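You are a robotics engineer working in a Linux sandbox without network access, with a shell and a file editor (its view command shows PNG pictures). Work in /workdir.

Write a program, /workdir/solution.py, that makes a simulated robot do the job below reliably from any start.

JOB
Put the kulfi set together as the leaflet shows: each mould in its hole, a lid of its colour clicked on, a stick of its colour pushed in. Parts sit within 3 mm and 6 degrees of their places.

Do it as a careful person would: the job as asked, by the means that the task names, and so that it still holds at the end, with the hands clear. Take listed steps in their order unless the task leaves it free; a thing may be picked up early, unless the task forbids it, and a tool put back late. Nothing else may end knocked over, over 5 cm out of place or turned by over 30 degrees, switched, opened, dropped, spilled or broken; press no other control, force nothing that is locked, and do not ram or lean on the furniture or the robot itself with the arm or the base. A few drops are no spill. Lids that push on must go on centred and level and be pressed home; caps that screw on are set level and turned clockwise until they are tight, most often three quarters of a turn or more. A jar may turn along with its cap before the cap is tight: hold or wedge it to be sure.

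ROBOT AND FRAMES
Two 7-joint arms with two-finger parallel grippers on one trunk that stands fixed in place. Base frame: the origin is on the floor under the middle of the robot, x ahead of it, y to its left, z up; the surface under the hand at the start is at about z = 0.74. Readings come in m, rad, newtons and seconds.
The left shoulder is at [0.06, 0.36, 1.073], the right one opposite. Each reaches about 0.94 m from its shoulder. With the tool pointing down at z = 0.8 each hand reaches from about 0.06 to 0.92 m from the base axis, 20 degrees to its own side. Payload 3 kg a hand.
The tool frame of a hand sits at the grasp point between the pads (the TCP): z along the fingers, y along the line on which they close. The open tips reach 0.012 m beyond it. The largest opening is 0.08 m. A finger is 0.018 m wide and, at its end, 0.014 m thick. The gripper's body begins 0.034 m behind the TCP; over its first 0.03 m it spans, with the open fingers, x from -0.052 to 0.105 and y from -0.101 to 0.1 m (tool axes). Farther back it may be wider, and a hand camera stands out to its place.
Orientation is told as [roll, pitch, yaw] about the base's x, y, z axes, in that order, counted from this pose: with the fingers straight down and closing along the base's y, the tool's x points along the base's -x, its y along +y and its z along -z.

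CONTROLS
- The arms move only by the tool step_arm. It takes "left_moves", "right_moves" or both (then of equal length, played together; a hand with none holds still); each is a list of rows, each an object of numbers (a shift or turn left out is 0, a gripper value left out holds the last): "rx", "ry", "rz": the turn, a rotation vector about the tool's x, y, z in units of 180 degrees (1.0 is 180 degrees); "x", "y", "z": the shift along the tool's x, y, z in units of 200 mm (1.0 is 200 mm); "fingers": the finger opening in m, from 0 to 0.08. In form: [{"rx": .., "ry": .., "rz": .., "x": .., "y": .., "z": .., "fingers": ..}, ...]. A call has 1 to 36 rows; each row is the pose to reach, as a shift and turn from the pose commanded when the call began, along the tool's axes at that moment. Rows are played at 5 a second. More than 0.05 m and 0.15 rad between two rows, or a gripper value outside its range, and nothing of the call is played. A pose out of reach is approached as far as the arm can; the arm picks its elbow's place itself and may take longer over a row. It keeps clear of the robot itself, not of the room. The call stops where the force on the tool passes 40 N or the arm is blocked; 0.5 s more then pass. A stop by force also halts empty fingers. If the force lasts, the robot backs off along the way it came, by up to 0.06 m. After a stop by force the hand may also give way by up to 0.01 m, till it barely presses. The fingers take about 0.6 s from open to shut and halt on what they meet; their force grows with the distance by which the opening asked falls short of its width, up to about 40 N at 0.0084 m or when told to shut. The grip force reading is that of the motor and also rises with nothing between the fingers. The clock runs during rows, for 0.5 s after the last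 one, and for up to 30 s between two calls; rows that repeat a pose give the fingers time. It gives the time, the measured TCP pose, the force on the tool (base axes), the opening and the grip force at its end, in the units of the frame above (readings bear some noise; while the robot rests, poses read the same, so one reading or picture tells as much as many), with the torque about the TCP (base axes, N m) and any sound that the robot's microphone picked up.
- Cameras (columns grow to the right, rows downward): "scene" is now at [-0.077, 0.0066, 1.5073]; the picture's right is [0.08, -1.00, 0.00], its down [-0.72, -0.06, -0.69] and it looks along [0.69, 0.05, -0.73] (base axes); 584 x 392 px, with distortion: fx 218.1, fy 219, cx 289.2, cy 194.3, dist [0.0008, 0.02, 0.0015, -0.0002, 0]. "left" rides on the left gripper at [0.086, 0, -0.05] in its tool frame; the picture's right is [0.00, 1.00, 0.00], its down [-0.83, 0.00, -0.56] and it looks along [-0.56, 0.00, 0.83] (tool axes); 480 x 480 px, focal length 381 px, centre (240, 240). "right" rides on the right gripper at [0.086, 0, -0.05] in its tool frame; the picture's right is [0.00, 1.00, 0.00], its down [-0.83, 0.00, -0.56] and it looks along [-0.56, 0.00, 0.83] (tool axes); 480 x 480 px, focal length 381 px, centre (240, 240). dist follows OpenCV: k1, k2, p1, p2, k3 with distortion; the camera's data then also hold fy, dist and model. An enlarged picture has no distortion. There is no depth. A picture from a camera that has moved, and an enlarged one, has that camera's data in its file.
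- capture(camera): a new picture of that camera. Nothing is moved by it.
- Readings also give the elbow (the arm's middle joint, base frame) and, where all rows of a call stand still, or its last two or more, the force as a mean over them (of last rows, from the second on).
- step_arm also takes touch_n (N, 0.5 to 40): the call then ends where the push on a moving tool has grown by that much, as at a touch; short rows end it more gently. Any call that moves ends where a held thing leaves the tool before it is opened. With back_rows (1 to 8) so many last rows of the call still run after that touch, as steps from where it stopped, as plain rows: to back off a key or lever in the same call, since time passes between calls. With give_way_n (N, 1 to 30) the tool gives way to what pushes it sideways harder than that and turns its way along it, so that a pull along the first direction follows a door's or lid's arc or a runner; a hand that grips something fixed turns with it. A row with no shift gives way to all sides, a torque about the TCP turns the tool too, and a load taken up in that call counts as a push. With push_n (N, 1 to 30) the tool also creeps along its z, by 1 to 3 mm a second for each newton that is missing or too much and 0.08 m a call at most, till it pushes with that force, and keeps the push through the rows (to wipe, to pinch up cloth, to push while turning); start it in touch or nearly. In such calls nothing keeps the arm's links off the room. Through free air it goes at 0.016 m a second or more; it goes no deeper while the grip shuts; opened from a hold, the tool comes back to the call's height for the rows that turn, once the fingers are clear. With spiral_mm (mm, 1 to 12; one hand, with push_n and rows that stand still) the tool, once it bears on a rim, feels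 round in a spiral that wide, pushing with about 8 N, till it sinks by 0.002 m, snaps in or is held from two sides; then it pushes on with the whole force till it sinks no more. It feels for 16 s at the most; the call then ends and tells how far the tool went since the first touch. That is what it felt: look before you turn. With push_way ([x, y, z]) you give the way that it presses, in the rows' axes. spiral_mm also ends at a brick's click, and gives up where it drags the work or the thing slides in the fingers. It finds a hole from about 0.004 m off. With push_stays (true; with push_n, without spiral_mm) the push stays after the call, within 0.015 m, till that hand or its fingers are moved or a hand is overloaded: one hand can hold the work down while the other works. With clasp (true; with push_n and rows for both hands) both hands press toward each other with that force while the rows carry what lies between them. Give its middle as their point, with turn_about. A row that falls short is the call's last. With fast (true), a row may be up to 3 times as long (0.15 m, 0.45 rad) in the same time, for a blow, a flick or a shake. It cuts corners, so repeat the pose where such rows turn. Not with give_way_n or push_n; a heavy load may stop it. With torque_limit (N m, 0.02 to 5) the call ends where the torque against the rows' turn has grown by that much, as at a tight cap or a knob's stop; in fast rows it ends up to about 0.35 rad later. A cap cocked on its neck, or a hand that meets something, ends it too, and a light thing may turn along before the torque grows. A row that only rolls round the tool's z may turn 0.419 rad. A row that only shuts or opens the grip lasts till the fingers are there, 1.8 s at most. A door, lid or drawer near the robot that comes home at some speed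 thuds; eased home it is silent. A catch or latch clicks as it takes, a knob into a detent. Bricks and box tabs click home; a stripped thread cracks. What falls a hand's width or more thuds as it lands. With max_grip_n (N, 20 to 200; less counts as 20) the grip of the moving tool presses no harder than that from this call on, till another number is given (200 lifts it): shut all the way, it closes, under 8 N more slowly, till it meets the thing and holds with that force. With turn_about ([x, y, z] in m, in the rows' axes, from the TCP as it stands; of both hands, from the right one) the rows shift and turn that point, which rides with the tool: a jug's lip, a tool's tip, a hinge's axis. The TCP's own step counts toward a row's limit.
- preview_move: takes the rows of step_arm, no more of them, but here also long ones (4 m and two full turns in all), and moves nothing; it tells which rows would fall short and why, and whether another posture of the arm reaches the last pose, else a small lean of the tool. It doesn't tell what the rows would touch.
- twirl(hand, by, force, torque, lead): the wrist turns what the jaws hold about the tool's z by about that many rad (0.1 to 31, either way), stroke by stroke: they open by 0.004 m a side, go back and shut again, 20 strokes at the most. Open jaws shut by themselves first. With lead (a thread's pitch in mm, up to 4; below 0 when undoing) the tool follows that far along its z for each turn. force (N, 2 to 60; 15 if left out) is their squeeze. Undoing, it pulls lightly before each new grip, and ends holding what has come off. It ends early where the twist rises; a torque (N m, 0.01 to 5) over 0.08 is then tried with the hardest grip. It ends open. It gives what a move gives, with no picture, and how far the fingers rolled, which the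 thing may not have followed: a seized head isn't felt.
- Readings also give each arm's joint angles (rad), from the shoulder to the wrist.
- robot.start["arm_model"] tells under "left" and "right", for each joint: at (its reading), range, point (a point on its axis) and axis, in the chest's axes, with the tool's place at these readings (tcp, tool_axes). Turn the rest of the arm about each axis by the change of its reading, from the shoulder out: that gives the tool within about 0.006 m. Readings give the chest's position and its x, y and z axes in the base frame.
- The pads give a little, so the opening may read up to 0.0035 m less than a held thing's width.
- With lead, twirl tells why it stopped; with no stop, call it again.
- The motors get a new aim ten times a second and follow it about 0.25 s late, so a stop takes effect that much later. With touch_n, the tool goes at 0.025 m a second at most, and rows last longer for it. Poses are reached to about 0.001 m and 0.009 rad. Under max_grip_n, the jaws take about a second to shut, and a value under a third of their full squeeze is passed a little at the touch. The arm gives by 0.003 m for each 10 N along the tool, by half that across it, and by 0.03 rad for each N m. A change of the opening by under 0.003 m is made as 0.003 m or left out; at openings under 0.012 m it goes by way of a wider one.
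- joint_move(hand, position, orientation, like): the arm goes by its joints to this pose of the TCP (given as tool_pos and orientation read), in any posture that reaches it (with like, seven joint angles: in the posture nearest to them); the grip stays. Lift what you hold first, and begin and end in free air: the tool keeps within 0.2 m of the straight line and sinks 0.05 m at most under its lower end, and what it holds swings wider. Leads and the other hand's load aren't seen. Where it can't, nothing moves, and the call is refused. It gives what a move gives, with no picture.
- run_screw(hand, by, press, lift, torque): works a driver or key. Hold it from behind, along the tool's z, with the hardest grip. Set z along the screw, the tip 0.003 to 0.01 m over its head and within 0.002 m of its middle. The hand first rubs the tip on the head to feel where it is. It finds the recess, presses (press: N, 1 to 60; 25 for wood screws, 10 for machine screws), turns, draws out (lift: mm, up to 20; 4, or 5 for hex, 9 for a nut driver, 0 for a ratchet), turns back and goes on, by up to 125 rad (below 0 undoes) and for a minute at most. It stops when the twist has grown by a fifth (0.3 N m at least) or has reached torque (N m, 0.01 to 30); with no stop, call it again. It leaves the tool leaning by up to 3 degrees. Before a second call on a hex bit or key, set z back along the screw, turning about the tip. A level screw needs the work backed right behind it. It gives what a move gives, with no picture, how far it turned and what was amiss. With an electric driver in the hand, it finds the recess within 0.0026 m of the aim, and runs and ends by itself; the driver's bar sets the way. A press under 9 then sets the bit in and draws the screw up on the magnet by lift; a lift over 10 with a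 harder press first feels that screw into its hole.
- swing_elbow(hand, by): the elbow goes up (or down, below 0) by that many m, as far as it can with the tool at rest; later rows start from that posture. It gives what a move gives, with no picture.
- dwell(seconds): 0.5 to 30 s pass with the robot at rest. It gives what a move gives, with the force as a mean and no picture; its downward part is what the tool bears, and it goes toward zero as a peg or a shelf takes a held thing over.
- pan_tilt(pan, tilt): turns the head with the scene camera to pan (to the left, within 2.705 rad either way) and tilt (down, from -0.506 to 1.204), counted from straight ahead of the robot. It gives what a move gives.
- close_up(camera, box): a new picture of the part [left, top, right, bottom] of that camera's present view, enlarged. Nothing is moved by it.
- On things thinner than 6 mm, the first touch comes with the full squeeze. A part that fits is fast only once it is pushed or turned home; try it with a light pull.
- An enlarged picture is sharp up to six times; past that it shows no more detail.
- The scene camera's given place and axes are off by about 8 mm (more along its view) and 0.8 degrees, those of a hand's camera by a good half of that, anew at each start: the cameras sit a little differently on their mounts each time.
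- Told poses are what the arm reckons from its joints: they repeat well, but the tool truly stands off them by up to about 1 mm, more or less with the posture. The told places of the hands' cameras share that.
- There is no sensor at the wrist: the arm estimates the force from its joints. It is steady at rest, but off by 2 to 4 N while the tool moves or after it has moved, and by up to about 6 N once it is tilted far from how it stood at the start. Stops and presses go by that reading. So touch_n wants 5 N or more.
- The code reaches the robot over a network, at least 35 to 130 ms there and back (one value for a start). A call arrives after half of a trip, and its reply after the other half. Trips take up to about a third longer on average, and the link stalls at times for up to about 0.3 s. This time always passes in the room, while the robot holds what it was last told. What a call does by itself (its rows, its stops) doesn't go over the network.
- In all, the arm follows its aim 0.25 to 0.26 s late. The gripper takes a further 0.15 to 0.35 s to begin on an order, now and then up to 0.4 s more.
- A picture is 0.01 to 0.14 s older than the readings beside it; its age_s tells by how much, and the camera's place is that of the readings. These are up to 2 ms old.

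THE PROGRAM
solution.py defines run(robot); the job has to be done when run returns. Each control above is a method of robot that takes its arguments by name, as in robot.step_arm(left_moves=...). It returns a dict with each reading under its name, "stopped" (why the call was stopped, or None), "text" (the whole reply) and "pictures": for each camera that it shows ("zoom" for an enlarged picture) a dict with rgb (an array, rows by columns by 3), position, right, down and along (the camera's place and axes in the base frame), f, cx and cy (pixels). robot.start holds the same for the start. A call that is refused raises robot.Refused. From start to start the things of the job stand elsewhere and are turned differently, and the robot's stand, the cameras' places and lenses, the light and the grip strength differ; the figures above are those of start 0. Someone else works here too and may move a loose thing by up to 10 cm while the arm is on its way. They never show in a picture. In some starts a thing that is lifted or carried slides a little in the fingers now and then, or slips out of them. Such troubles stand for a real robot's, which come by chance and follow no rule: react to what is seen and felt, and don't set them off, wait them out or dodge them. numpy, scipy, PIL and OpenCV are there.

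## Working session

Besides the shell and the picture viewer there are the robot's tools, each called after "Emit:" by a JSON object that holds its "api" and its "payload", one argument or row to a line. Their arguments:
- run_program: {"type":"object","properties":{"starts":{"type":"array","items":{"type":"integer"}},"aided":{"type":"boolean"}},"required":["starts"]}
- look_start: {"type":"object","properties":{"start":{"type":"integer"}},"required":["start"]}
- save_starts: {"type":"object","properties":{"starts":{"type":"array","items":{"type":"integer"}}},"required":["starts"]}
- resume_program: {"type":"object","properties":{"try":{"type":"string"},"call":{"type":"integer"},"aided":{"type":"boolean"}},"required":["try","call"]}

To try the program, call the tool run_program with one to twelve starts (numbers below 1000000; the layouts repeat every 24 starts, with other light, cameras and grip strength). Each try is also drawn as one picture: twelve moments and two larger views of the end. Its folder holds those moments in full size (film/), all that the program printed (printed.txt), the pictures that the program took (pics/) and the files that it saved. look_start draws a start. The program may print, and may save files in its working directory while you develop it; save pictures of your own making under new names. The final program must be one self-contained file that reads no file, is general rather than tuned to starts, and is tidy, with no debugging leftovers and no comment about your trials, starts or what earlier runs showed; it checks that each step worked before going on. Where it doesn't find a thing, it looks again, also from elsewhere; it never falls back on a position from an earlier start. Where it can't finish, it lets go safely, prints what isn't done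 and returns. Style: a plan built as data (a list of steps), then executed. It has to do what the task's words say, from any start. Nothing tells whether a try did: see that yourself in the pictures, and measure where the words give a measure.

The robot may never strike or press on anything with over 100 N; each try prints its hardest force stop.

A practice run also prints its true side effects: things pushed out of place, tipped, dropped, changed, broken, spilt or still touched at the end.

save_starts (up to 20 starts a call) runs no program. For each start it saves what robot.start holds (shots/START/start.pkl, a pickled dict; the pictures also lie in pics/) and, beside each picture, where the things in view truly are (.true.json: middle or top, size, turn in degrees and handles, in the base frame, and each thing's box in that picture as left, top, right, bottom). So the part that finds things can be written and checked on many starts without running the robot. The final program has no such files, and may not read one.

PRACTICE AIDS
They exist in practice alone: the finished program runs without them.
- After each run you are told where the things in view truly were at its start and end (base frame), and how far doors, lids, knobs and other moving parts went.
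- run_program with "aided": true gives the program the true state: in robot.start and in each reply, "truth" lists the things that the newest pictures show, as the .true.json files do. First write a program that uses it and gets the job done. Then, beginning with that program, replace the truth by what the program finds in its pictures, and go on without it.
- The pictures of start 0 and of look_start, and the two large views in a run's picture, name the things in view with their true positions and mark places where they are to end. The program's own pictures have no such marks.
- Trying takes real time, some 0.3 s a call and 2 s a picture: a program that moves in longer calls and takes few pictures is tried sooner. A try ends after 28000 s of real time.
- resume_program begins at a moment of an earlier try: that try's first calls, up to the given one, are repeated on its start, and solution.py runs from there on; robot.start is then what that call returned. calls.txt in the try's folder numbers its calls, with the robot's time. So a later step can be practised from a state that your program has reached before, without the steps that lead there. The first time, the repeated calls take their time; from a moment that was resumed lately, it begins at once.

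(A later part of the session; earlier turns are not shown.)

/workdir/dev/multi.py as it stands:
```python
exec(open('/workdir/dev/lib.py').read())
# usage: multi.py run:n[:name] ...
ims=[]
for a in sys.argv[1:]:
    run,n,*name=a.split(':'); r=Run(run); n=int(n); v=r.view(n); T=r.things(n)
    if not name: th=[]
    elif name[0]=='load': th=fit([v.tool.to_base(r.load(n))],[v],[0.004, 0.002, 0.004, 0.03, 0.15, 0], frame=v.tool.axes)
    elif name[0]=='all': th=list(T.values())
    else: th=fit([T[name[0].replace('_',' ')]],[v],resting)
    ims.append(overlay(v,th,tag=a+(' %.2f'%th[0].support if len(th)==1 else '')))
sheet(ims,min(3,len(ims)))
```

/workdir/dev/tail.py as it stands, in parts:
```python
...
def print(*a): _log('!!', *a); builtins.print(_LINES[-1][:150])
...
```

Emit:
{"api": "run_program", "payload": {
  "starts": [0,1,2,3,4,5],
  "aided": true
}}

```text
start 0: the program ran to its end; ended at 694 s after 460 calls; force stops 0; side effects: kulfi stick green on the floor; picture: runs/011_start0/film.png
truly, at the start (base frame, m): kulfi stand middle [0.727, 0.124, 0.765], turned 165.0 degrees; red mould middle [0.816, 0.291, 0.78], turned -116.0 degrees; red stick middle [0.501, 0.108, 0.791], turned -86.0 degrees; yellow mould middle [0.625, 0.464, 0.78], turned -18.0 degrees; yellow stick middle [0.49, 0.242, 0.791], turned -86.0 degrees; green mould middle [0.551, 0.481, 0.78], turned -22.0 degrees; green stick middle [0.504, 0.063, 0.791], turned -86.0 degrees; blue mould middle [0.726, 0.268, 0.78], turned 44.0 degrees; blue stick middle [0.497, 0.153, 0.791], turned -86.0 degrees; pink mould middle [0.567, 0.326, 0.78], turned 30.0 degrees; pink stick middle [0.508, 0.018, 0.791], turned -86.0 degrees; purple mould middle [0.779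, 0.382, 0.78], turned -51.0 degrees; purple stick middle [0.494, 0.197, 0.791], turned -86.0 degrees; red lid middle [0.65, -0.173, 0.749], turned -175.0 degrees; yellow lid middle [0.502, -0.179, 0.749], turned -103.0 degrees; green lid middle [0.781, -0.273, 0.749], turned 92.0 degrees
truly, at the end (base frame, m): kulfi stand middle [0.668, 0.064, 0.765], turned 126.0 degrees; red mould middle [0.654, 0.141, 0.788], turned -136.0 degrees; red stick middle [0.5, 0.108, 0.791], turned -86.0 degrees; yellow mould middle [0.696, 0.086, 0.788], turned -57.0 degrees; yellow stick middle [0.49, 0.242, 0.791], turned -86.0 degrees; green mould middle [0.738, 0.028, 0.788], turned -61.0 degrees; green stick middle [-0.407, 0.591, 0.007], turned -91.0 degrees; blue mould middle [0.598, 0.102, 0.788], turned 3.0 degrees; blue stick middle [0.496, 0.152, 0.791], turned -86.0 degrees; pink mould middle [0.64, 0.044, 0.788], turned -1.0 degrees; pink stick middle [0.507, 0.018, 0.791], turned -86.0 degrees; purple mould middle [0.68, -0.014, 0.788], turned -114.0 degrees; purple stick middle [0.493, 0.197, 0.791], turned -86.0 degrees; red lid middle [0.654, 0.141, 0.829], turned -143.0 degrees; yellow lid middle [0.696, 0.086, 0.829], turned -93.0 degrees; green lid middle [0.738, 0.028, 0.829], turned 114.0 degrees
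[103s p28] !! SEARCH ('stick', 'pink') ('sup 0.66 lean 2', array([506.6,  18.3, 790.9]), 'err[-1.4  0.3 -0.1]', 2)
[542s p136] !! fit the green stick: the green stick does not go in
[576s p146] !! fit the green stick: found no way to bring the green stick to its seat
[610s p156] !! fit the green stick: found no way to bring the green stick to its seat
[644s p166] !! fit the green stick: found no way to bring the green stick to its seat
[679s p176] !! fit the green stick: found no way to bring the green stick to its seat
[692s p179] !! fit the green stick: the green stick slipped out of the fingers
[694s p179] !! Not done: fit the green stick; fit the yellow stick; fit the red stick; fit the purple stick; fit the pink stick; fit the blue stick; c
[694s p179] !! END cpu 64 home 12

start 1: the program ran to its end; ended at 861 s after 576 calls; force stops 0; side effects: kulfi stick green is still touched; picture: runs/011_start1/film.png
truly, at the start (base frame, m): kulfi stand middle [0.806, 0.02, 0.765], turned 165.0 degrees; red mould middle [0.67, 0.276, 0.78], turned -94.0 degrees; red stick middle [0.575, -0.042, 0.791], turned -98.0 degrees; yellow mould middle [0.649, 0.208, 0.78], turned -179.0 degrees; yellow stick middle [0.595, 0.091, 0.791], turned -98.0 degrees; green mould middle [0.765, 0.189, 0.78], turned 177.0 degrees; green stick middle [0.569, -0.087, 0.791], turned -98.0 degrees; blue mould middle [0.832, 0.336, 0.78], turned -3.0 degrees; blue stick middle [0.582, 0.002, 0.791], turned -98.0 degrees; pink mould middle [0.749, 0.368, 0.78], turned 34.0 degrees; pink stick middle [0.563, -0.131, 0.791], turned -98.0 degrees; purple mould middle [0.568, 0.277, 0.78], turned -96.0 degrees; purple stick middle [0.588, 0.047, 0.791], turned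 -98.0 degrees; red lid middle [0.897, -0.198, 0.749], turned 156.0 degrees; yellow lid middle [0.928, -0.325, 0.749], turned 140.0 degrees; green lid middle [0.679, -0.141, 0.749], turned -96.0 degrees
truly, at the end (base frame, m): kulfi stand middle [0.7, 0.004, 0.765], turned -105.0 degrees; red mould middle [0.751, 0.062, 0.788], turned -115.0 degrees; red stick middle [0.575, -0.042, 0.791], turned -98.0 degrees; yellow mould middle [0.733, -0.005, 0.788], turned 172.0 degrees; yellow stick middle [0.595, 0.091, 0.791], turned -98.0 degrees; green mould middle [0.716, -0.072, 0.788], turned 167.0 degrees; green stick middle [0.362, -0.548, 1.088], turned -169.0 degrees; blue mould middle [0.684, 0.081, 0.788], turned -22.0 degrees; blue stick middle [0.582, 0.002, 0.791], turned -98.0 degrees; pink mould middle [0.665, 0.012, 0.788], turned 4.0 degrees; pink stick middle [0.562, -0.131, 0.791], turned -98.0 degrees; purple mould middle [0.647, -0.056, 0.788], turned -115.0 degrees; purple stick middle [0.588, 0.047, 0.791], turned -98.0 degrees; red lid middle [0.751, 0.062, 0.829], turned -167.0 degrees; yellow lid middle [0.733, -0.005, 0.829], turned 79.0 degrees; green lid middle [0.716, -0.072, 0.829], turned -147.0 degrees
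[467s p109] !! fit the blue lid: the blue lid slipped out of the fingers
[587s p142] !! fit the green stick: the green stick does not go in
[670s p165] !! fit the green stick: the green stick does not go in
[752s p188] !! fit the green stick: the green stick does not go in
[787s p198] !! fit the green stick: found no way to bring the green stick to its seat
[821s p208] !! fit the green stick: found no way to bring the green stick to its seat
[856s p218] !! fit the green stick: found no way to bring the green stick to its seat
[861s p218] !! Not done: fit the green stick; fit the yellow stick; fit the red stick; fit the purple stick; fit the pink stick; fit the blue stick; c
[861s p218] !! END cpu 86 home 12

start 2: the program ran to its end; ended at 964 s after 663 calls; force stops 0; side effects: kulfi stick green is still touched; picture: runs/011_start2/film.png
truly, at the start (base frame, m): kulfi stand middle [0.789, 0.126, 0.765], turned 97.0 degrees; red mould middle [0.663, 0.267, 0.78], turned -75.0 degrees; red stick middle [0.549, 0.011, 0.791], turned -90.0 degrees; yellow mould middle [0.615, 0.424, 0.78], turned -17.0 degrees; yellow stick middle [0.549, 0.146, 0.791], turned -90.0 degrees; green mould middle [0.616, 0.136, 0.78], turned 178.0 degrees; green stick middle [0.549, -0.034, 0.791], turned -90.0 degrees; blue mould middle [0.549, 0.293, 0.78], turned -52.0 degrees; blue stick middle [0.549, 0.056, 0.791], turned -90.0 degrees; pink mould middle [0.477, 0.078, 0.78], turned -174.0 degrees; pink stick middle [0.549, -0.079, 0.791], turned -90.0 degrees; purple mould middle [0.76, 0.3, 0.78], turned 7.0 degrees; purple stick middle [0.549, 0.101, 0.791], turned -90.0 degrees; red lid middle [0.666, -0.163, 0.749], turned -94.0 degrees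; yellow lid middle [0.64, -0.237, 0.749], turned -98.0 degrees; green lid middle [0.861, -0.396, 0.749], turned 40.0 degrees
truly, at the end (base frame, m): kulfi stand middle [0.684, -0.009, 0.765], turned 77.0 degrees; red mould middle [0.733, 0.05, 0.788], turned -95.0 degrees; red stick middle [0.549, 0.011, 0.791], turned -90.0 degrees; yellow mould middle [0.718, -0.017, 0.788], turned -51.0 degrees; yellow stick middle [0.549, 0.146, 0.791], turned -90.0 degrees; green mould middle [0.702, -0.085, 0.788], turned 77.0 degrees; green stick middle [0.356, -0.55, 1.089], turned -151.0 degrees; blue mould middle [0.667, 0.068, 0.788], turned -73.0 degrees; blue stick middle [0.549, 0.056, 0.791], turned -90.0 degrees; pink mould middle [0.65, -0.001, 0.788], turned 134.0 degrees; pink stick middle [0.549, -0.079, 0.791], turned -90.0 degrees; purple mould middle [0.633, -0.07, 0.788], turned -11.0 degrees; purple stick middle [0.549, 0.101, 0.791], turned -90.0 degrees; red lid middle [0.733, 0.05, 0.829], turned -115.0 degrees; yellow lid middle [0.718, -0.017, 0.829], turned -112.0 degrees; green lid middle [0.702, -0.085, 0.829], turned 95.0 degrees
[428s p101] !! fit the red lid: the right hand fell short of its goal
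[598s p142] !! fit the pink lid: the pink lid does not go in
[817s p203] !! fit the green stick: found no way to bring the green stick to its seat
[877s p218] !! fit the green stick: the right hand fell short of its goal
[884s p219] !! fit the green stick: the right hand fell short of its goal
[916s p229] !! fit the green stick: found no way to bring the green stick to its seat
[950s p239] !! fit the green stick: found no way to bring the green stick to its seat
[960s p240] !! fit the green stick: the right hand fell short of its goal
[964s p240] !! Not done: fit the green stick; fit the yellow stick; fit the red stick; fit the purple stick; fit the pink stick; fit the blue stick; c
[964s p240] !! END cpu 97 home 12

start 3: the program ran to its end; ended at 674 s after 409 calls; force stops 0; side effects: kulfi lid yellow is still touched; picture: runs/011_start3/film.png
truly, at the start (base frame, m): kulfi stand middle [0.728, 0.043, 0.765], turned -23.0 degrees; red mould middle [0.721, 0.248, 0.78], turned -168.0 degrees; red stick middle [0.507, -0.035, 0.791], turned -98.0 degrees; yellow mould middle [0.642, 0.313, 0.78], turned -106.0 degrees; yellow stick middle [0.525, 0.099, 0.791], turned -98.0 degrees; green mould middle [0.847, 0.2, 0.78], turned -176.0 degrees; green stick middle [0.501, -0.08, 0.791], turned -98.0 degrees; blue mould middle [0.657, 0.449, 0.78], turned -99.0 degrees; blue stick middle [0.513, 0.01, 0.791], turned -98.0 degrees; pink mould middle [0.672, -0.131, 0.78], turned 97.0 degrees; pink stick middle [0.494, -0.124, 0.791], turned -98.0 degrees; purple mould middle [0.578, 0.193, 0.78], turned 86.0 degrees; purple stick middle [0.519, 0.054, 0.791], turned -98.0 degrees; red lid middle [0.848, -0.289, 0.749], turned 84.0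 degrees; yellow lid middle [0.777, -0.143, 0.749], turned 131.0 degrees; green lid middle [0.61, -0.249, 0.749], turned 89.0 degrees
truly, at the end (base frame, m): kulfi stand middle [0.682, 0.043, 0.765], turned -63.0 degrees; red mould middle [0.682, 0.122, 0.788], turned 172.0 degrees; red stick middle [0.507, -0.035, 0.791], turned -98.0 degrees; yellow mould middle [0.713, 0.059, 0.788], turned -126.0 degrees; yellow stick middle [0.525, 0.099, 0.791], turned -98.0 degrees; green mould middle [0.745, -0.003, 0.788], turned 143.0 degrees; green stick middle [0.501, -0.08, 0.791], turned -98.0 degrees; blue mould middle [0.619, 0.089, 0.788], turned -169.0 degrees; blue stick middle [0.513, 0.01, 0.791], turned -98.0 degrees; pink mould middle [0.651, 0.027, 0.788], turned 107.0 degrees; pink stick middle [0.494, -0.124, 0.791], turned -98.0 degrees; purple mould middle [0.683, -0.036, 0.788], turned 66.0 degrees; purple stick middle [0.519, 0.054, 0.791], turned -98.0 degrees; red lid middle [0.848, -0.289, 0.749], turned 84.0 degrees; yellow lid middle [0.363, -0.55, 1.116], turned 51.0 degrees; green lid middle [0.745, -0.003, 0.83], turned 99.0 degrees
[306s p73] !! fit the green lid: the green lid does not show in the fingers
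[365s p86] !!  PRESS ABOVE green lid [744.4  -4.2 822.1]
[401s p93] !! fit the yellow lid: the right hand fell short of its goal
[454s p106] !! fit the yellow lid: the yellow lid does not show in the fingers
[508s p118] !! fit the yellow lid: the right hand fell short of its goal
[561s p131] !! fit the yellow lid: the yellow lid does not show in the fingers
[618s p145] !! fit the yellow lid: the yellow lid does not show in the fingers
[667s p157] !! fit the yellow lid: the yellow lid does not show in the fingers
[674s p157] !! Not done: fit the yellow lid; fit the red lid; fit the purple lid; fit the pink lid; fit the blue lid; fit the green stick; fit the yel
[674s p157] !! END cpu 56 home 7

start 4: the program ran to its end; ended at 510 s after 295 calls; force stops 0; side effects: kulfi mould pink is still touched; picture: runs/011_start4/film.png
truly, at the start (base frame, m): kulfi stand middle [0.705, 0.05, 0.765], turned -90.0 degrees; red mould middle [0.796, 0.372, 0.78], turned -68.0 degrees; red stick middle [0.531, 0.009, 0.791], turned -109.0 degrees; yellow mould middle [0.668, 0.274, 0.78], turned -4.0 degrees; yellow stick middle [0.576, 0.136, 0.791], turned -109.0 degrees; green mould middle [0.653, 0.432, 0.78], turned -40.0 degrees; green stick middle [0.517, -0.034, 0.791], turned -109.0 degrees; blue mould middle [0.546, 0.369, 0.78], turned -64.0 degrees; blue stick middle [0.546, 0.051, 0.791], turned -109.0 degrees; pink mould middle [0.91, 0.275, 0.78], turned 68.0 degrees; pink stick middle [0.502, -0.076, 0.791], turned -109.0 degrees; purple mould middle [0.51, 0.261, 0.78], turned 171.0 degrees; purple stick middle [0.561, 0.094, 0.791], turned -109.0 degrees; red lid middle [0.737, -0.137, 0.749], turned -47.0 degrees; yellow lid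 middle [0.539, -0.293, 0.749], turned -8.0 degrees; green lid middle [0.52, -0.184, 0.749], turned -142.0 degrees
truly, at the end (base frame, m): kulfi stand middle [0.679, 0.004, 0.765], turned -91.0 degrees; red mould middle [0.716, 0.074, 0.788], turned -98.0 degrees; red stick middle [0.531, 0.009, 0.791], turned -109.0 degrees; yellow mould middle [0.715, 0.003, 0.788], turned -25.0 degrees; yellow stick middle [0.576, 0.136, 0.791], turned -109.0 degrees; green mould middle [0.714, -0.067, 0.788], turned -80.0 degrees; green stick middle [0.517, -0.034, 0.791], turned -109.0 degrees; blue mould middle [0.546, 0.369, 0.78], turned -64.0 degrees; blue stick middle [0.546, 0.051, 0.791], turned -109.0 degrees; pink mould middle [0.375, 0.549, 1.093], turned -103.0 degrees; pink stick middle [0.502, -0.076, 0.791], turned -109.0 degrees; purple mould middle [0.644, -0.067, 0.788], turned 132.0 degrees; purple stick middle [0.561, 0.094, 0.791], turned -109.0 degrees; red lid middle [0.737, -0.137, 0.749], turned -47.0 degrees; yellow lid middle [0.539, -0.293, 0.749], turned -8.0 degrees; green lid middle [0.52, -0.184, 0.749], turned -142.0 degrees
[102s p24] !! draw the stand into reach: the white stand is not where it was
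[282s p66] !! fit the pink mould: the left hand fell short of its goal
[327s p76] !! fit the pink mould: the left hand fell short of its goal
[370s p86] !! fit the pink mould: the left hand fell short of its goal
[415s p96] !! fit the pink mould: the left hand fell short of its goal
[460s p106] !! fit the pink mould: the left hand fell short of its goal
[504s p116] !! fit the pink mould: the left hand fell short of its goal
[510s p116] !! Not done: fit the pink mould; fit the blue mould; fit the green lid; fit the yellow lid; fit the red lid; fit the purple lid; fit the p
[510s p116] !! END cpu 36 home 4

start 5: the program ran to its end; ended at 1274 s after 825 calls; force stops 0; side effects: kulfi stick green is still touched; picture: runs/011_start5/film.png
truly, at the start (base frame, m): kulfi stand middle [0.698, 0.034, 0.765], turned -160.0 degrees; red mould middle [0.663, 0.209, 0.78], turned -96.0 degrees; red stick middle [0.506, -0.028, 0.791], turned -93.0 degrees; yellow mould middle [0.52, 0.183, 0.78], turned 174.0 degrees; yellow stick middle [0.514, 0.107, 0.791], turned -93.0 degrees; green mould middle [0.489, 0.271, 0.78], turned 167.0 degrees; green stick middle [0.504, -0.073, 0.791], turned -93.0 degrees; blue mould middle [0.733, 0.313, 0.78], turned 76.0 degrees; blue stick middle [0.509, 0.017, 0.791], turned -93.0 degrees; pink mould middle [0.593, 0.378, 0.78], turned 99.0 degrees; pink stick middle [0.502, -0.118, 0.791], turned -93.0 degrees; purple mould middle [0.785, 0.216, 0.78], turned -19.0 degrees; purple stick middle [0.511, 0.062, 0.791], turned -93.0 degrees; red lid middle [0.718, -0.135, 0.749], turned -105.0 degrees; yellow lid middle [0.677, -0.272, 0.749], turned 120.0 degrees; green lid middle [0.61, -0.138, 0.749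], turned 88.0 degrees
truly, at the end (base frame, m): kulfi stand middle [0.668, 0.008, 0.765], turned 179.0 degrees; red mould middle [0.737, -0.027, 0.788], turned -76.0 degrees; red stick middle [0.506, -0.028, 0.791], turned -93.0 degrees; yellow mould middle [0.666, -0.027, 0.788], turned 136.0 degrees; yellow stick middle [0.514, 0.107, 0.791], turned -93.0 degrees; green mould middle [0.597, -0.027, 0.788], turned 147.0 degrees; green stick middle [0.361, -0.551, 1.09], turned -172.0 degrees; blue mould middle [0.737, 0.041, 0.788], turned 86.0 degrees; blue stick middle [0.509, 0.017, 0.791], turned -93.0 degrees; pink mould middle [0.668, 0.044, 0.788], turned 88.0 degrees; pink stick middle [0.502, -0.118, 0.791], turned -93.0 degrees; purple mould middle [0.597, 0.044, 0.788], turned -38.0 degrees; purple stick middle [0.511, 0.062, 0.791], turned -93.0 degrees; red lid middle [0.737, -0.027, 0.829], turned -122.0 degrees; yellow lid middle [0.666, -0.027, 0.829], turned 125.0 degrees; green lid middle [0.597, -0.027, 0.829], turned 38.0 degrees
[103s p28] !! SEARCH ('mould', 'green') ('sup 0.98 lean 0', array([489.2, 272.5, 779.9]), 'err[ 0.2  1.5 -0.1]', 0)
[122s p34] !! SEARCH ('stick', 'yellow') ('sup 0.74 lean 2', array([514.1, 107.8, 790.9]), 'err[ 0.1  0.8 -0.1]', 2)
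[185s p52] !! SEARCH ('stick', 'green') ('sup 0.51 lean 2', array([502.9, -72.7, 791.3]), 'err[-1.1  0.3  0.3]', 2)
[206s p56] !! find the set and read the leaflet: the left hand fell short of its goal
[305s p84] !! SEARCH ('mould', 'green') ('sup 0.98 lean 0', array([489.3, 272.2, 779.4]), 'err[ 0.3  1.2 -0.6]', 0)
[328s p90] !! SEARCH ('stick', 'red') ('sup 0.69 lean 2', array([505.2, -27. , 790.9]), 'err[-0.8  1.  -0.1]', 2)
[367s p102] !! SEARCH ('stick', 'green') None
[386s p108] !! SEARCH ('stick', 'pink') ('sup 0.57 lean 3', array([ 500.8, -116.2,  791.6]), 'err[-1.2  1.8  0.6]', 2)
[501s p131] !! fit the red mould: the left hand fell short of its goal
[553s p147] !! SEARCH ('stick', 'green') ('sup 0.56 lean 3', array([503. , -71.8, 791. ]), 'err[-1.   1.2 -0. ]', 2)
[678s p180] !! fit the blue mould: the blue mould does not go in
[1028s p267] !! fit the green stick: the green stick does not go in
[1062s p277] !! fit the green stick: found no way to bring the green stick to its seat
[1096s p287] !! fit the green stick: found no way to bring the green stick to its seat
[1129s p297] !! fit the green stick: found no way to bring the green stick to its seat
[1190s p313] !! SEARCH ('stick', 'red') ('sup 0.68 lean 2', array([506.9, -27. , 790.3]), 'err[ 0.9  1.  -0.7]', 2)
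[1212s p318] !! fit the green stick: the left hand fell short of its goal
[1269s p333] !! fit the green stick: the left hand fell short of its goal
[1274s p333] !! Not done: fit the green stick; fit the yellow stick; fit the red stick; fit the purple stick; fit the pink stick; fit the blue stick; 
[1274s p333] !! END cpu 130 home 12
```

```bash
cd /workdir && sed -n '/PICK blue lid/,$p' runs/011_start0/log.txt | cut -c1-190 | head -90
```

```text
[445s p108] PICK blue lid right cost 0.00 w 50 at [ 730.4 -112.2  740. ] lean 0 yaw 80 tilt -0
[448s p109]    sight blue lid sup 0.91 shift [-0.1 -0.9 -0.4] 
[452s p110]    sight blue lid sup 0.94 shift [0.1 0.1 0.4] 
[454s p111]    sight blue lid sup 0.94 shift [ 0.  -0.1  0.2] 
[458s p112]    load sup 0.92 moved 0.6 foot [-0.3 -0.  12.9] axis [0.  0.1] 
[458s p112]  INSERT cost 0.37 [596.6 100.8 820. ] yaw 90 tilt -0
[461s p113]    load sup 0.92 moved 0.2 foot [-0.2 -0.1 12.8] axis [-0.2  0.2] 
[461s p113]    seat off [ 0.4 -2.4  1.7] 
[464s p114]    load sup 0.61 moved 0.4 foot [-0.4 -0.  13.1] axis [0.4 0.2] 
[467s p114]    stop touch 7.0 heard None z 0.8339 F [1.8, 0.7, -1.2] gap 0.0486
[471s p114]    stop touch 26 heard snap z 0.8302 F [-0.1, 0.1, 0.3] gap 0.0482
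[473s p115]    seated sup 0.80 [ 0.7  1.4 -1.4] lean 0.4
[473s p115] PICK green stick left cost 0.00 w 13 at [505.5  62.1 745. ] lean 2 yaw -80 tilt -0
[483s p116]    sight green stick sup 0.86 shift [-1.5  0.3 -2.5] err[-0.7 -1.8 -2.5]
[486s p117]    sight green stick sup 0.89 shift [-0.4  0.6 -0. ] err[-0.9 -2.1 -2.6]
[488s p118]    sight green stick sup 0.91 shift [-0.1  1.3  1.5] err[-1.  -0.9 -1.1]
[492s p119]    load sup 0.91 moved 1.8 foot [ 2.8  0.4 77.4] axis [-1.8 -0.5] err[-0.8 -1.5 -1.9]
[492s p119]  INSERT cost 0.48 [735.2  28.1 780. ] yaw -70 tilt 2
[495s p120]    load sup 0.91 moved 0.3 foot [ 3.   0.3 77.1] axis [-1.8 -0.4] err[-0.6 -0.8 -0.7]
[495s p120]    seat off [ 1.9 -0.6 -1.8] 
[498s p121]    load sup 0.79 moved 6.6 foot [-3.   0.2 74.5] axis [ 6.1 -0.3] err[-0.7 -0.6  1.7]
[501s p122]    load sup 0.90 moved 6.4 foot [ 3.   0.2 76.9] axis [-1.4 -0.3] err[-1.  -0.6 -1. ]
[501s p122]    seat off [ 1.8 -0.  -1.6] 
[504s p123]    load sup 0.80 moved 10.2 foot [-6.2  0.1 72.4] axis [10.5 -0.2] err[-1.1  0.2  2.4]
[507s p124]    load sup 0.85 moved 5.5 foot [-1.4  0.  75.1] axis [ 4.2 -0.2] err[-0.5 -0.3  0.7]
[507s p124]    seat off [ 1.9  0.4 -1.8] 
[507s p124]  INSERT cost 0.97 [735.2  28.1 780. ] yaw -70 tilt -4
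[509s p125]    load sup 0.90 moved 4.9 foot [ 3.3  0.  76.5] axis [-1.4 -0.2] err[-0.4 -0.  -0.5]
[509s p125]    seat off [ 1.9 -0.2 -1.9] 
[512s p126]    load sup 0.78 moved 7.0 foot [-3.4 -0.  74.3] axis [ 6.5 -0.1] err[-1.2 -0.2  1.5]
[515s p127]    load sup 0.90 moved 6.8 foot [ 3.   0.  76.9] axis [-1.5 -0.2] err[-0.3 -1.  -1.2]
[515s p127]    seat off [ 1.9 -0.1 -1.9] 
[519s p128]    load sup 0.78 moved 7.1 foot [-3.6 -0.  74.3] axis [ 6.8 -0.1] err[-1.1 -0.8  1.6]
[522s p129]    load sup 0.91 moved 6.3 foot [ 2.3 -0.  76.5] axis [-0.4 -0.1] err[-0.7 -0.9 -0.7]
[522s p129]    seat off [ 2.1 -0.2 -1.9] 
[525s p130]    load sup 0.74 moved 7.1 foot [-4.3 -0.1 73.9] axis [ 7.7 -0.1] err[-0.9 -0.5  1.9]
[528s p131]    load sup 0.86 moved 5.6 foot [ 0.8 -0.  76.1] axis [ 1.3 -0.1] err[-0.3 -1.2 -0.3]
[528s p131]    seat off [ 1.7 -0.4 -1.7] 
[531s p132]    load sup 0.80 moved 9.3 foot [-7.2 -0.1 71.4] axis [12.1 -0.1] err[-0.4  0.3  3.5]
[534s p133]    load sup 0.85 moved 6.3 foot [-2.  -0.1 74.9] axis [ 4.8 -0.1] err[-1.  -0.8  0.3]
[534s p133]    seat off [ 1.9 -0.1 -1.9] 
[537s p134]    load sup 0.74 moved 8.5 foot [-9.  -0.1 70.1] axis [14.4 -0. ] err[-0.5 -0.4  4.7]
[540s p135]    load sup 0.83 moved 6.0 foot [-4.2 -0.1 73.7] axis [ 7.7 -0.1] err[-0.9 -0.5  2.3]
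[540s p135]    seat off [ 2.1  0.1 -2.3] 
[542s p136]    load sup 0.64 moved 8.1 foot [-10.1  -0.2  68.1] axis [16.8  0. ] err[-0.7 -0.4  5.8]
[542s p136] !! fit the green stick: the green stick does not go in
[576s p146] FIND ALL
[576s p146]    found; weak [('pink stick', 0.66)] missing [] home 12
[576s p146] !! fit the green stick: found no way to bring the green stick to its seat
[610s p156] FIND ALL
[610s p156]    found; weak [('pink stick', 0.62)] missing [] home 12
[610s p156] !! fit the green stick: found no way to bring the green stick to its seat
[644s p166] FIND ALL
[644s p166]    found; weak [('pink stick', 0.6)] missing [] home 12
[644s p166] !! fit the green stick: found no way to bring the green stick to its seat
[679s p176] FIND ALL
[679s p176]    found; weak [('pink stick', 0.66)] missing [] home 12
[679s p176] !! fit the green stick: found no way to bring the green stick to its seat
[692s p179]    stop stopped in row 10 (left hand): the held thing left the tool; the commanded pose is now the measured one None heard thud, thud z 1.1318 F [0.0, -1.1, -0.2] gap 0.0
[692s p179] !! fit the green stick: the green stick slipped out of the fingers
[694s p179]    stop  None heard thud, thud z 1.1198 F [-1.4, -1.5, -0.2] gap 0.0
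[694s p179] !! Not done: fit the green stick; fit the yellow stick; fit the red stick; fit the purple stick; fit the pink stick; fit the blue stick; check the finished set
[694s p179] !! END cpu 64 home 12
```

```bash
cd /workdir && python dev/multi.py 011_start0:119:load 011_start0:120:load 011_start0:121:load 011_start0:120 011_start0:121 011_start0:136:load
```

```text
(no output)
```

View /workdir/dev/v.png

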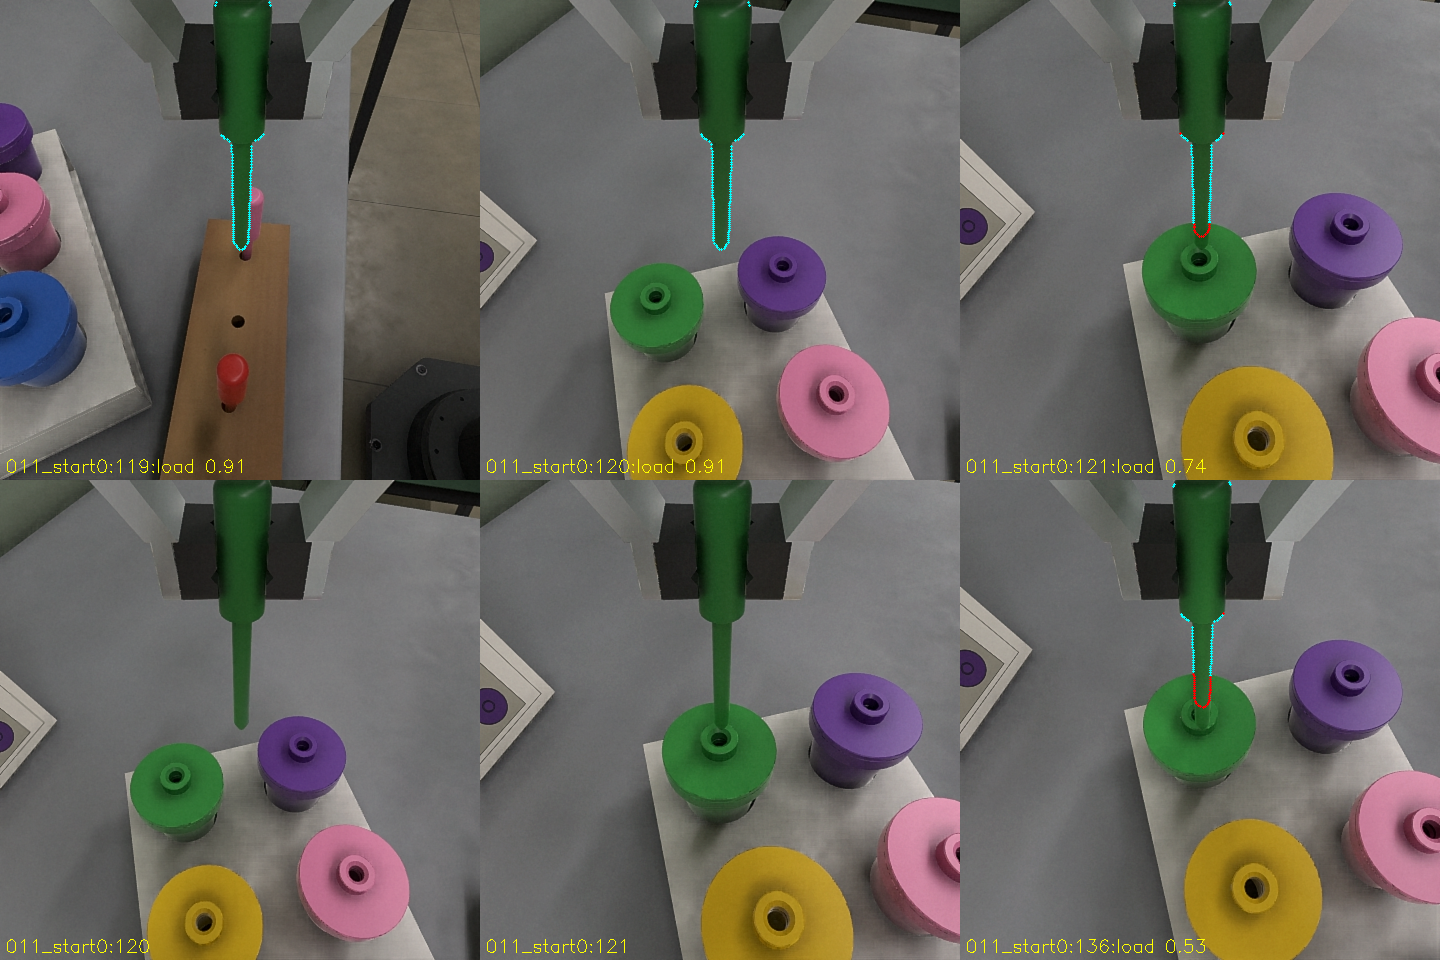

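```bash
cd /workdir && grep -B12 -m2 'fell short' runs/011_start4/log.txt | cut -c1-170; echo ------; grep -B9 'fell short' runs/011_start5/log.txt | cut -c1-170 | head -50; echo -----;  grep -B9 -m1 'fell short' runs/011_start2/log.txt | cut -c1-170; echo; sed -n '/PICK green lid/,$p' runs/011_start3/log.txt | cut -c1-170 | head -60
```

```text
[242s p60]    load sup 0.90 moved 0.4 foot [-1.  -0.3 73.3] axis [-1.3 -0.3] err[ 1.4 -0.4 -0.3]
[242s p60]    seat off [ 0.  -0.   0.7] 
[244s p61]    load sup 0.91 moved 0.7 foot [-1.2 -0.2 74. ] axis [-1.8 -0.2] err[ 1.1 -0.4 -1.2]
[248s p61]    stop touch 7.0 heard None z 0.8201 F [0.1, 0.6, 0.2] gap 0.039
[249s p61]    stop touch 10 heard None z 0.8201 F [-0.7, 0.6, 0.4] gap 0.039
[252s p62]    seated sup 0.94 [-0.1 -0.5  0.4] lean 0.5
[252s p62] PICK pink mould left cost 0.76 w 42 at [910.4 273.2 740. ] lean 0 yaw 170 tilt -25
[264s p63]    sight pink mould sup 0.93 shift [-1.1  0.3  1. ] err[-0.7 -1.5  1. ]
[268s p64]    sight pink mould sup 0.95 shift [ 0.8 -0.1 -0.4] err[ 0.1 -1.7  0.6]
[271s p65]    sight pink mould sup 0.94 shift [ 0.   0.1 -0.5] err[ 0.1 -1.6  0.1]
[275s p66]    load sup 0.87 moved 4.8 foot [-33.1  -0.5  68.9] axis [23.   0.3] err[-1.8 -1.1 -4.9]
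[275s p66]  INSERT cost 0.34 [644.9   2.5 748. ] yaw -50 tilt -24
[282s p66] !! fit the pink mould: the left hand fell short of its goal
[315s p76] FIND ALL
[315s p76]    found; weak [] missing [] home 4
[315s p76]  INSERT cost 0.34 [645.    3.1 748. ] yaw -50 tilt -24
[327s p76] !! fit the pink mould: the left hand fell short of its goal
------
[77s p22] FIND ALL
[103s p28] !! SEARCH ('mould', 'green') ('sup 0.98 lean 0', array([489.2, 272.5, 779.9]), 'err[ 0.2  1.5 -0.1]', 0)
[122s p34] !! SEARCH ('stick', 'yellow') ('sup 0.74 lean 2', array([514.1, 107.8, 790.9]), 'err[ 0.1  0.8 -0.1]', 2)
[185s p52] !! SEARCH ('stick', 'green') ('sup 0.51 lean 2', array([502.9, -72.7, 791.3]), 'err[-1.1  0.3  0.3]', 2)
[206s p56] !! find the set and read the leaflet: the left hand fell short of its goal
--
[474s p126]    stop touch 7.0 heard None z 0.8195 F [1.6, -1.2, 1.0] gap 0.0396
[476s p126]    stop touch 10 heard None z 0.8194 F [1.3, -0.9, 0.4] gap 0.0396
[478s p127]    seated sup 0.94 [-0.7  0.2 -0.6] lean 0.6
[478s p127] PICK red mould left cost 0.02 w 42 at [663.9 209.5 740. ] lean 0 yaw -60 tilt 5
[488s p128]    sight red mould sup 0.89 shift [-0.3  0.6  0.5] err[0.6 1.1 0.5]
[491s p129]    sight red mould sup 0.95 shift [-0.1 -0.1 -0.2] err[0.5 1.  0.3]
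[494s p130]    sight red mould sup 0.94 shift [-0.1  0.3 -0.3] err[0.4 1.3 0. ]
[497s p131]    load sup 0.92 moved 3.1 foot [ 4.2 -0.2 74.8] axis [-6.4  0.4] err[ 1.5 -1.4 -1.9]
[497s p131]  INSERT cost 0.03 [737.5 -28.9 748. ] yaw -40 tilt 6
[501s p131] !! fit the red mould: the left hand fell short of its goal
--
[1062s p277] !! fit the green stick: found no way to bring the green stick to its seat
[1096s p287] FIND ALL
[1096s p287]    found; weak [('yellow stick', 0.63), ('blue stick', 0.57), ('purple stick', 0.66), ('red stick', 0.57), ('pink stick', 0.54)] missing [] home 12
[1096s p287] !! fit the green stick: found no way to bring the green stick to its seat
[1129s p297] FIND ALL
[1129s p297]    found; weak [('yellow stick', 0.68), ('blue stick', 0.59), ('pink stick', 0.57)] missing [] home 12
[1129s p297] !! fit the green stick: found no way to bring the green stick to its seat
[1163s p307] FIND ALL
[1190s p313] !! SEARCH ('stick', 'red') ('sup 0.68 lean 2', array([506.9, -27. , 790.3]), 'err[ 0.9  1.  -0.7]', 2)
[1212s p318] !! fit the green stick: the left hand fell short of its goal
[1244s p328] FIND ALL
[1269s p333] !! fit the green stick: the left hand fell short of its goal
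-----
[403s p95] PICK red lid right cost 0.06 w 50 at [ 666.3 -164.6  740. ] lean 0 yaw 70 tilt 10
[406s p96]    sight red lid sup 0.91 shift [ 0.7  1.1 -0.8] err[ 0.9 -0.5 -0.8]
[412s p97]    sight red lid sup 0.94 shift [-0.1 -0.2  1.3] err[ 0.8 -0.7  0.5]
[414s p98]    sight red lid sup 0.93 shift [-0.2 -0.1  0.4] err[ 0.6 -0.8  0.9]
[417s p99]    load sup 0.91 moved 1.2 foot [ 2.7  0.3 14.1] axis [-10.6   0.3] err[-0.  -1.6  0.4]
[417s p99]  INSERT cost 0.48 [733.5  49.8 820. ] yaw 50 tilt 11
[420s p100]    load sup 0.92 moved 0.1 foot [ 2.6  0.3 14.1] axis [-10.7   0.3] err[ 0.  -1.   1.2]
[420s p100]    seat off [0.3 0.1 1.1] 
[423s p101]    load sup 0.65 moved 8.5 foot [-2.   1.  21.2] axis [8.  0.4] err[ 1.4  1.8 -5.3]
[428s p101] !! fit the red lid: the right hand fell short of its goal

[281s p67] PICK green lid right cost 0.00 w 50 at [ 608.7 -250.5  740. ] lean 0 yaw 60 tilt -0
[290s p68]    sight green lid sup 0.93 shift [ 0.5  0.7 -0.4] err[-0.8 -0.9 -0.4]
[294s p69]    sight green lid sup 0.94 shift [-0.2  0.2  0.4] err[-1.1 -0.7  0. ]
[296s p70]    sight green lid sup 0.93 shift [0.1 0.5 0.5] err[-1.  -0.2  0.5]
[300s p71]    load sup 0.88 moved 0.7 foot [ 0.1  0.2 12.9] axis [-0.7 -0.2] err[-1.  -1.4  1.1]
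[300s p71]  INSERT cost 0.39 [743.9  -3.8 820. ] yaw 70 tilt 1
[303s p72]    load sup 0.88 moved 0.1 foot [ 0.1  0.2 13. ] axis [-0.7 -0.1] err[-0.1 -0.9  0.3]
[303s p72]    seat off [ 0.  -2.4  1.4] 
[306s p73] !! fit the green lid: the green lid does not show in the fingers
[342s p83] FIND ALL
[342s p83]    found; weak [] missing [] home 6
[342s p83]  INSERT cost 0.39 [743.9  -4.5 820. ] yaw 70 tilt 1
[353s p84]    load sup 0.88 moved 0.1 foot [-0.   0.2 13. ] axis [-0.7 -0.1] err[-0.6 -0.7  0.9]
[353s p84]    seat off [ 0.1 -1.7  1.2] 
[356s p85]    load sup 0.50 moved 0.1 foot [-0.   0.2 13.1] axis [-0.2 -0. ] err[-0.3 -0.9  0. ]
[359s p85]    stop touch 7.0 heard None z 0.8377 F [1.6, -0.4, -0.5] gap 0.0491
[363s p85]    stop touch 26 heard None z 0.8363 F [1.3, -0.4, 2.2] gap 0.0491
[365s p86]    seated sup 0.80 [0.4 2.1 0.9] lean 0.5
[365s p86] !!  PRESS ABOVE green lid [744.4  -4.2 822.1]
[368s p87]    sight green lid sup 0.93 shift [ 0.4  0.  -0.8] err[-0.2 -1.1  0.2]
[376s p87]    stop touch 32 heard snap z 0.8517 F [1.3, 0.3, 3.3] gap 0.0
[376s p87] PICK yellow lid right cost 0.00 w 50 at [ 776.2 -144.7  740. ] lean 0 yaw 80 tilt -0
[380s p88]    sight yellow lid sup 0.91 shift [ 0.2  0.7 -0.1] err[-0.6 -1.  -0.1]
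[384s p89]    sight yellow lid sup 0.94 shift [-0.2  0.4  0.5] err[-0.8 -0.6  0.4]
[386s p90]    sight yellow lid sup 0.93 shift [ 0.2 -0.2  0.3] err[-0.6 -0.8  0.6]
[390s p91]    load sup 0.88 moved 1.2 foot [-0.3  0.2 12.8] axis [-0.6  0. ] err[-0.7 -1.3  0.7]
[390s p91]  INSERT cost 0.39 [712.1  57.8 820. ] yaw 70 tilt 1
[393s p92]    load sup 0.88 moved 0.3 foot [-0.1  0.1 12.7] axis [-1.1  0.2] err[-0.4 -1.   1.1]
[393s p92]    seat off [ 0.3 -1.   1.5] 
[396s p93]    load sup 0.58 moved 7.5 foot [-5.1  0.2 18.2] axis [27.8 -0. ] err[-0.2 -0.4 -5.7]
[401s p93] !! fit the yellow lid: the right hand fell short of its goal
[434s p103] FIND ALL
[434s p103]    found; weak [('red lid', 0.64)] missing [] home 7
[434s p103]  INSERT cost 0.93 [712.1  57.7 820. ] yaw 150 tilt -29
[446s p104]    load sup 0.88 moved 7.4 foot [-0.1  0.  12.6] axis [-1.  -0.2] err[-0.8 -1.4  0.9]
[446s p104]    seat off [1.  0.1 2.6] 
[446s p104]  INSERT cost 0.37 [712.1  57.7 820. ] yaw 70 tilt 1
[451s p105]    load sup 0.88 moved 0.2 foot [ 0.   0.1 12.6] axis [-1.3  0.2] err[-0.6 -1.9  0.6]
[451s p105]    seat off [ 0.4 -1.   2. ] 
[454s p106] !! fit the yellow lid: the yellow lid does not show in the fingers
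[489s p116] FIND ALL
[489s p116]    found; weak [] missing [] home 7
[489s p116]  INSERT cost 0.39 [712.2  57.6 820. ] yaw 80 tilt 1
[500s p117]    load sup 0.88 moved 0.1 foot [ 0.1  0.2 12.5] axis [-1.3  0.3] err[-0.8 -1.7  0.7]
[500s p117]    seat off [ 0.3 -0.7  1.8] 
[503s p118]    load sup 0.68 moved 8.0 foot [-5.5  0.3 18.2] axis [29.4  0. ] err[-0.8 -0.8 -6. ]
[508s p118] !! fit the yellow lid: the right hand fell short of its goal
[542s p128] FIND ALL
[542s p128]    found; weak [('green stick', 0.7)] missing [] home 7
[542s p128]  INSERT cost 1.01 [712.4  57.6 820. ] yaw 150 tilt -31
[553s p129]    load sup 0.88 moved 7.9 foot [-0.1  0.  12.5] axis [-1.2 -0.3] err[-1.  -1.5  1.4]
[553s p129]    seat off [0.5 0.1 2.7] 
[553s p129]  INSERT cost 0.37 [712.4  57.6 820. ] yaw 80 tilt 1
[558s p130]    load sup 0.88 moved 0.1 foot [ 0.   0.2 12.5] axis [-1.4  0.3] err[-0.8 -1.9  0.5]
[558s p130]    seat off [ 0.1 -0.9  1.7] 
[561s p131] !! fit the yellow lid: the yellow lid does not show in the fingers
[597s p141] FIND ALL
[597s p141]    found; weak [('red lid', 0.6)] missing [] home 7
[597s p141]  INSERT cost 0.39 [712.1  57.7 820. ] yaw 80 tilt 1
[607s p142]    load sup 0.88 moved 0.0 foot [ 0.   0.1 12.5] axis [-1.4  0.2] err[-0.8 -1.9  0.9]
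```

```bash
cd /workdir && head -c 1500 runs/011_start4/calls.txt; echo; grep -n '' runs/011_start4/calls.txt | sed -n 150,175p | cut -c1-250
```

```text
1 3.4 s step_arm
2 6.2 s step_arm
3 6.2 s capture
4 8.7 s step_arm
5 8.8 s capture
6 11.4 s step_arm
7 11.5 s capture
8 14.2 s step_arm
9 14.3 s capture
10 16.9 s step_arm
11 17.0 s capture
12 20.3 s step_arm
13 24.5 s step_arm
14 24.6 s capture
15 27.0 s step_arm
16 27.1 s capture
17 29.8 s step_arm
18 29.9 s capture
19 32.5 s step_arm
20 32.6 s capture
21 35.3 s step_arm
22 35.4 s capture
23 41.1 s step_arm
24 45.1 s step_arm
25 45.1 s capture
26 48.0 s step_arm
27 48.1 s capture
28 50.8 s step_arm
29 50.8 s capture
30 53.7 s step_arm
31 53.8 s capture
32 56.5 s step_arm
33 56.5 s capture
34 60.0 s step_arm
35 60.1 s capture
36 63.5 s step_arm
37 67.1 s step_arm
38 67.3 s capture
39 69.9 s step_arm
40 70.0 s capture
41 72.7 s step_arm
42 72.8 s capture
43 75.8 s step_arm
44 75.9 s capture
45 78.6 s step_arm
46 78.7 s capture
47 82.1 s step_arm
48 82.2 s capture
49 93.1 s step_arm
50 98.7 s step_arm
51 98.8 s capture
52 102.2 s step_arm
53 102.3 s capture
54 106.6 s step_arm
55 106.7 s capture
56 109.1 s step_arm
57 109.2 s capture
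58 111.9 s step_arm
59 112.0 s capture
60 114.6 s step_arm
61 114.7 s capture
62 117.5 s step_arm
63 117.6 s capture
64 121.1 s step_arm
65 125.4 s step_arm
66 125.5 s capture
67 128.0 s step_arm
68 128.1 s capture
69 130.8 s step_arm
70 130.8 s capture
71 133.5 s step_arm
72 133.6 s capture
73 136.2 s step_arm
74 136.3 s capture
75 142.5 s step_arm
76 142.6 s capture
77 143.5 s step_arm
78 146.2 s step_arm
79 146.3 s capture
80 148.4 s step_arm
8
150:150 247.6 s step_arm
151:151 249.3 s step_arm
152:152 250.4 s step_arm
153:153 251.6 s step_arm
154:154 251.7 s capture
155:155 256.5 s step_arm
156:156 262.0 s step_arm
157:157 264.0 s step_arm
158:158 264.1 s capture
159:159 265.8 s step_arm
160:160 268.5 s step_arm
161:161 268.6 s capture
162:162 270.9 s step_arm
163:163 271.0 s capture
164:164 273.8 s step_arm
165:165 275.4 s step_arm
166:166 275.5 s capture
167:167 280.2 s step_arm
168:168 281.0 s step_arm
169:169 282.0 s step_arm
170:170 285.4 s step_arm
171:171 285.4 s capture
172:172 287.9 s step_arm
173:173 288.0 s capture
174:174 290.6 s step_arm
175:175 290.7 s capture
```

```bash
cd /workdir && cat > solution.py <<'E'
def run(robot):
    print(robot.start.get('text'))
E
```

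```text
(no output)
```

Emit:
{"api": "resume_program", "payload": {
  "try": "011_start4",
  "call": 167,
  "aided": true
}}

```text
start 4: the program ran to its end; ended at 280 s after 0 calls; force stops 0; side effects: kulfi mould pink is still touched; picture: runs/012_start4/film.png
truly, at the start (base frame, m): kulfi stand middle [0.705, 0.05, 0.765], turned -90.0 degrees; red mould middle [0.796, 0.372, 0.78], turned -68.0 degrees; red stick middle [0.531, 0.009, 0.791], turned -109.0 degrees; yellow mould middle [0.668, 0.274, 0.78], turned -4.0 degrees; yellow stick middle [0.576, 0.136, 0.791], turned -109.0 degrees; green mould middle [0.653, 0.432, 0.78], turned -40.0 degrees; green stick middle [0.517, -0.034, 0.791], turned -109.0 degrees; blue mould middle [0.546, 0.369, 0.78], turned -64.0 degrees; blue stick middle [0.546, 0.051, 0.791], turned -109.0 degrees; pink mould middle [0.91, 0.275, 0.78], turned 68.0 degrees; pink stick middle [0.502, -0.076, 0.791], turned -109.0 degrees; purple mould middle [0.51, 0.261, 0.78], turned 171.0 degrees; purple stick middle [0.561, 0.094, 0.791], turned -109.0 degrees; red lid middle [0.737, -0.137, 0.749], turned -47.0 degrees; yellow lid middle [0.539, -0.293, 0.749], turned -8.0 degrees; green lid middle [0.52, -0.184, 0.749], turned -142.0 degrees
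truly, at the end (base frame, m): kulfi stand middle [0.679, 0.004, 0.765], turned -91.0 degrees; red mould middle [0.716, 0.074, 0.788], turned -98.0 degrees; red stick middle [0.531, 0.009, 0.791], turned -109.0 degrees; yellow mould middle [0.715, 0.003, 0.788], turned -25.0 degrees; yellow stick middle [0.576, 0.136, 0.791], turned -109.0 degrees; green mould middle [0.714, -0.067, 0.788], turned -80.0 degrees; green stick middle [0.517, -0.034, 0.791], turned -109.0 degrees; blue mould middle [0.546, 0.369, 0.78], turned -64.0 degrees; blue stick middle [0.546, 0.051, 0.791], turned -109.0 degrees; pink mould middle [0.697, 0.0, 0.902], turned -168.0 degrees; pink stick middle [0.502, -0.076, 0.791], turned -109.0 degrees; purple mould middle [0.644, -0.067, 0.788], turned 132.0 degrees; purple stick middle [0.561, 0.094, 0.791], turned -109.0 degrees; red lid middle [0.737, -0.137, 0.749], turned -47.0 degrees; yellow lid middle [0.539, -0.293, 0.749], turned -8.0 degrees; green lid middle [0.52, -0.184, 0.749], turned -142.0 degrees
clock: 280.2
left_tool_pos: [0.6958, 0.0013, 0.9336]
left_orientation: [0.01, 0.412, -1.129]
left_contact_force: [0.3, -0.1, -1.5]
left_ft_torque: [0.11, -0.06, 0.07]
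left_finger_gap: 0.0386
left_finger_force: 24.9
left_joint angles: [0.616, 1.21, -0.129, 0.464, -0.112, 1.813, -0.588]
left_elbow: [0.3309, 0.1809, 1.1079]
left hand out of reach, approached as far as the arm can: row 20 (row 20: the arm is stretched; short by 0.02 m and 0.122 rad)
right_tool_pos: [0.3609, -0.5517, 1.1188]
right_orientation: [0.005, 0.003, 0.002]
right_contact_force: [-0.7, -0.7, 0.7]
right_ft_torque: [0.06, -0.07, -0.11]
right_finger_gap: 0.0499
right_finger_force: 0.2
right_joint angles: [-0.403, -0.635, -0.141, 2.541, -0.086, 1.239, -0.489]
right_elbow: [-0.0568, -0.3231, 1.376]
left joints allow a turn about the tool's z of: [3.142, -2.793]
chest position: [-0.0001, -0.0, 1.0731]
chest axes: [[1.0, 0.0, 0.0], [0.0, 1.0, 0.0001], [0.0, -0.0001, 1.0]]
head pan, tilt: [-0.005, 0.829]
```

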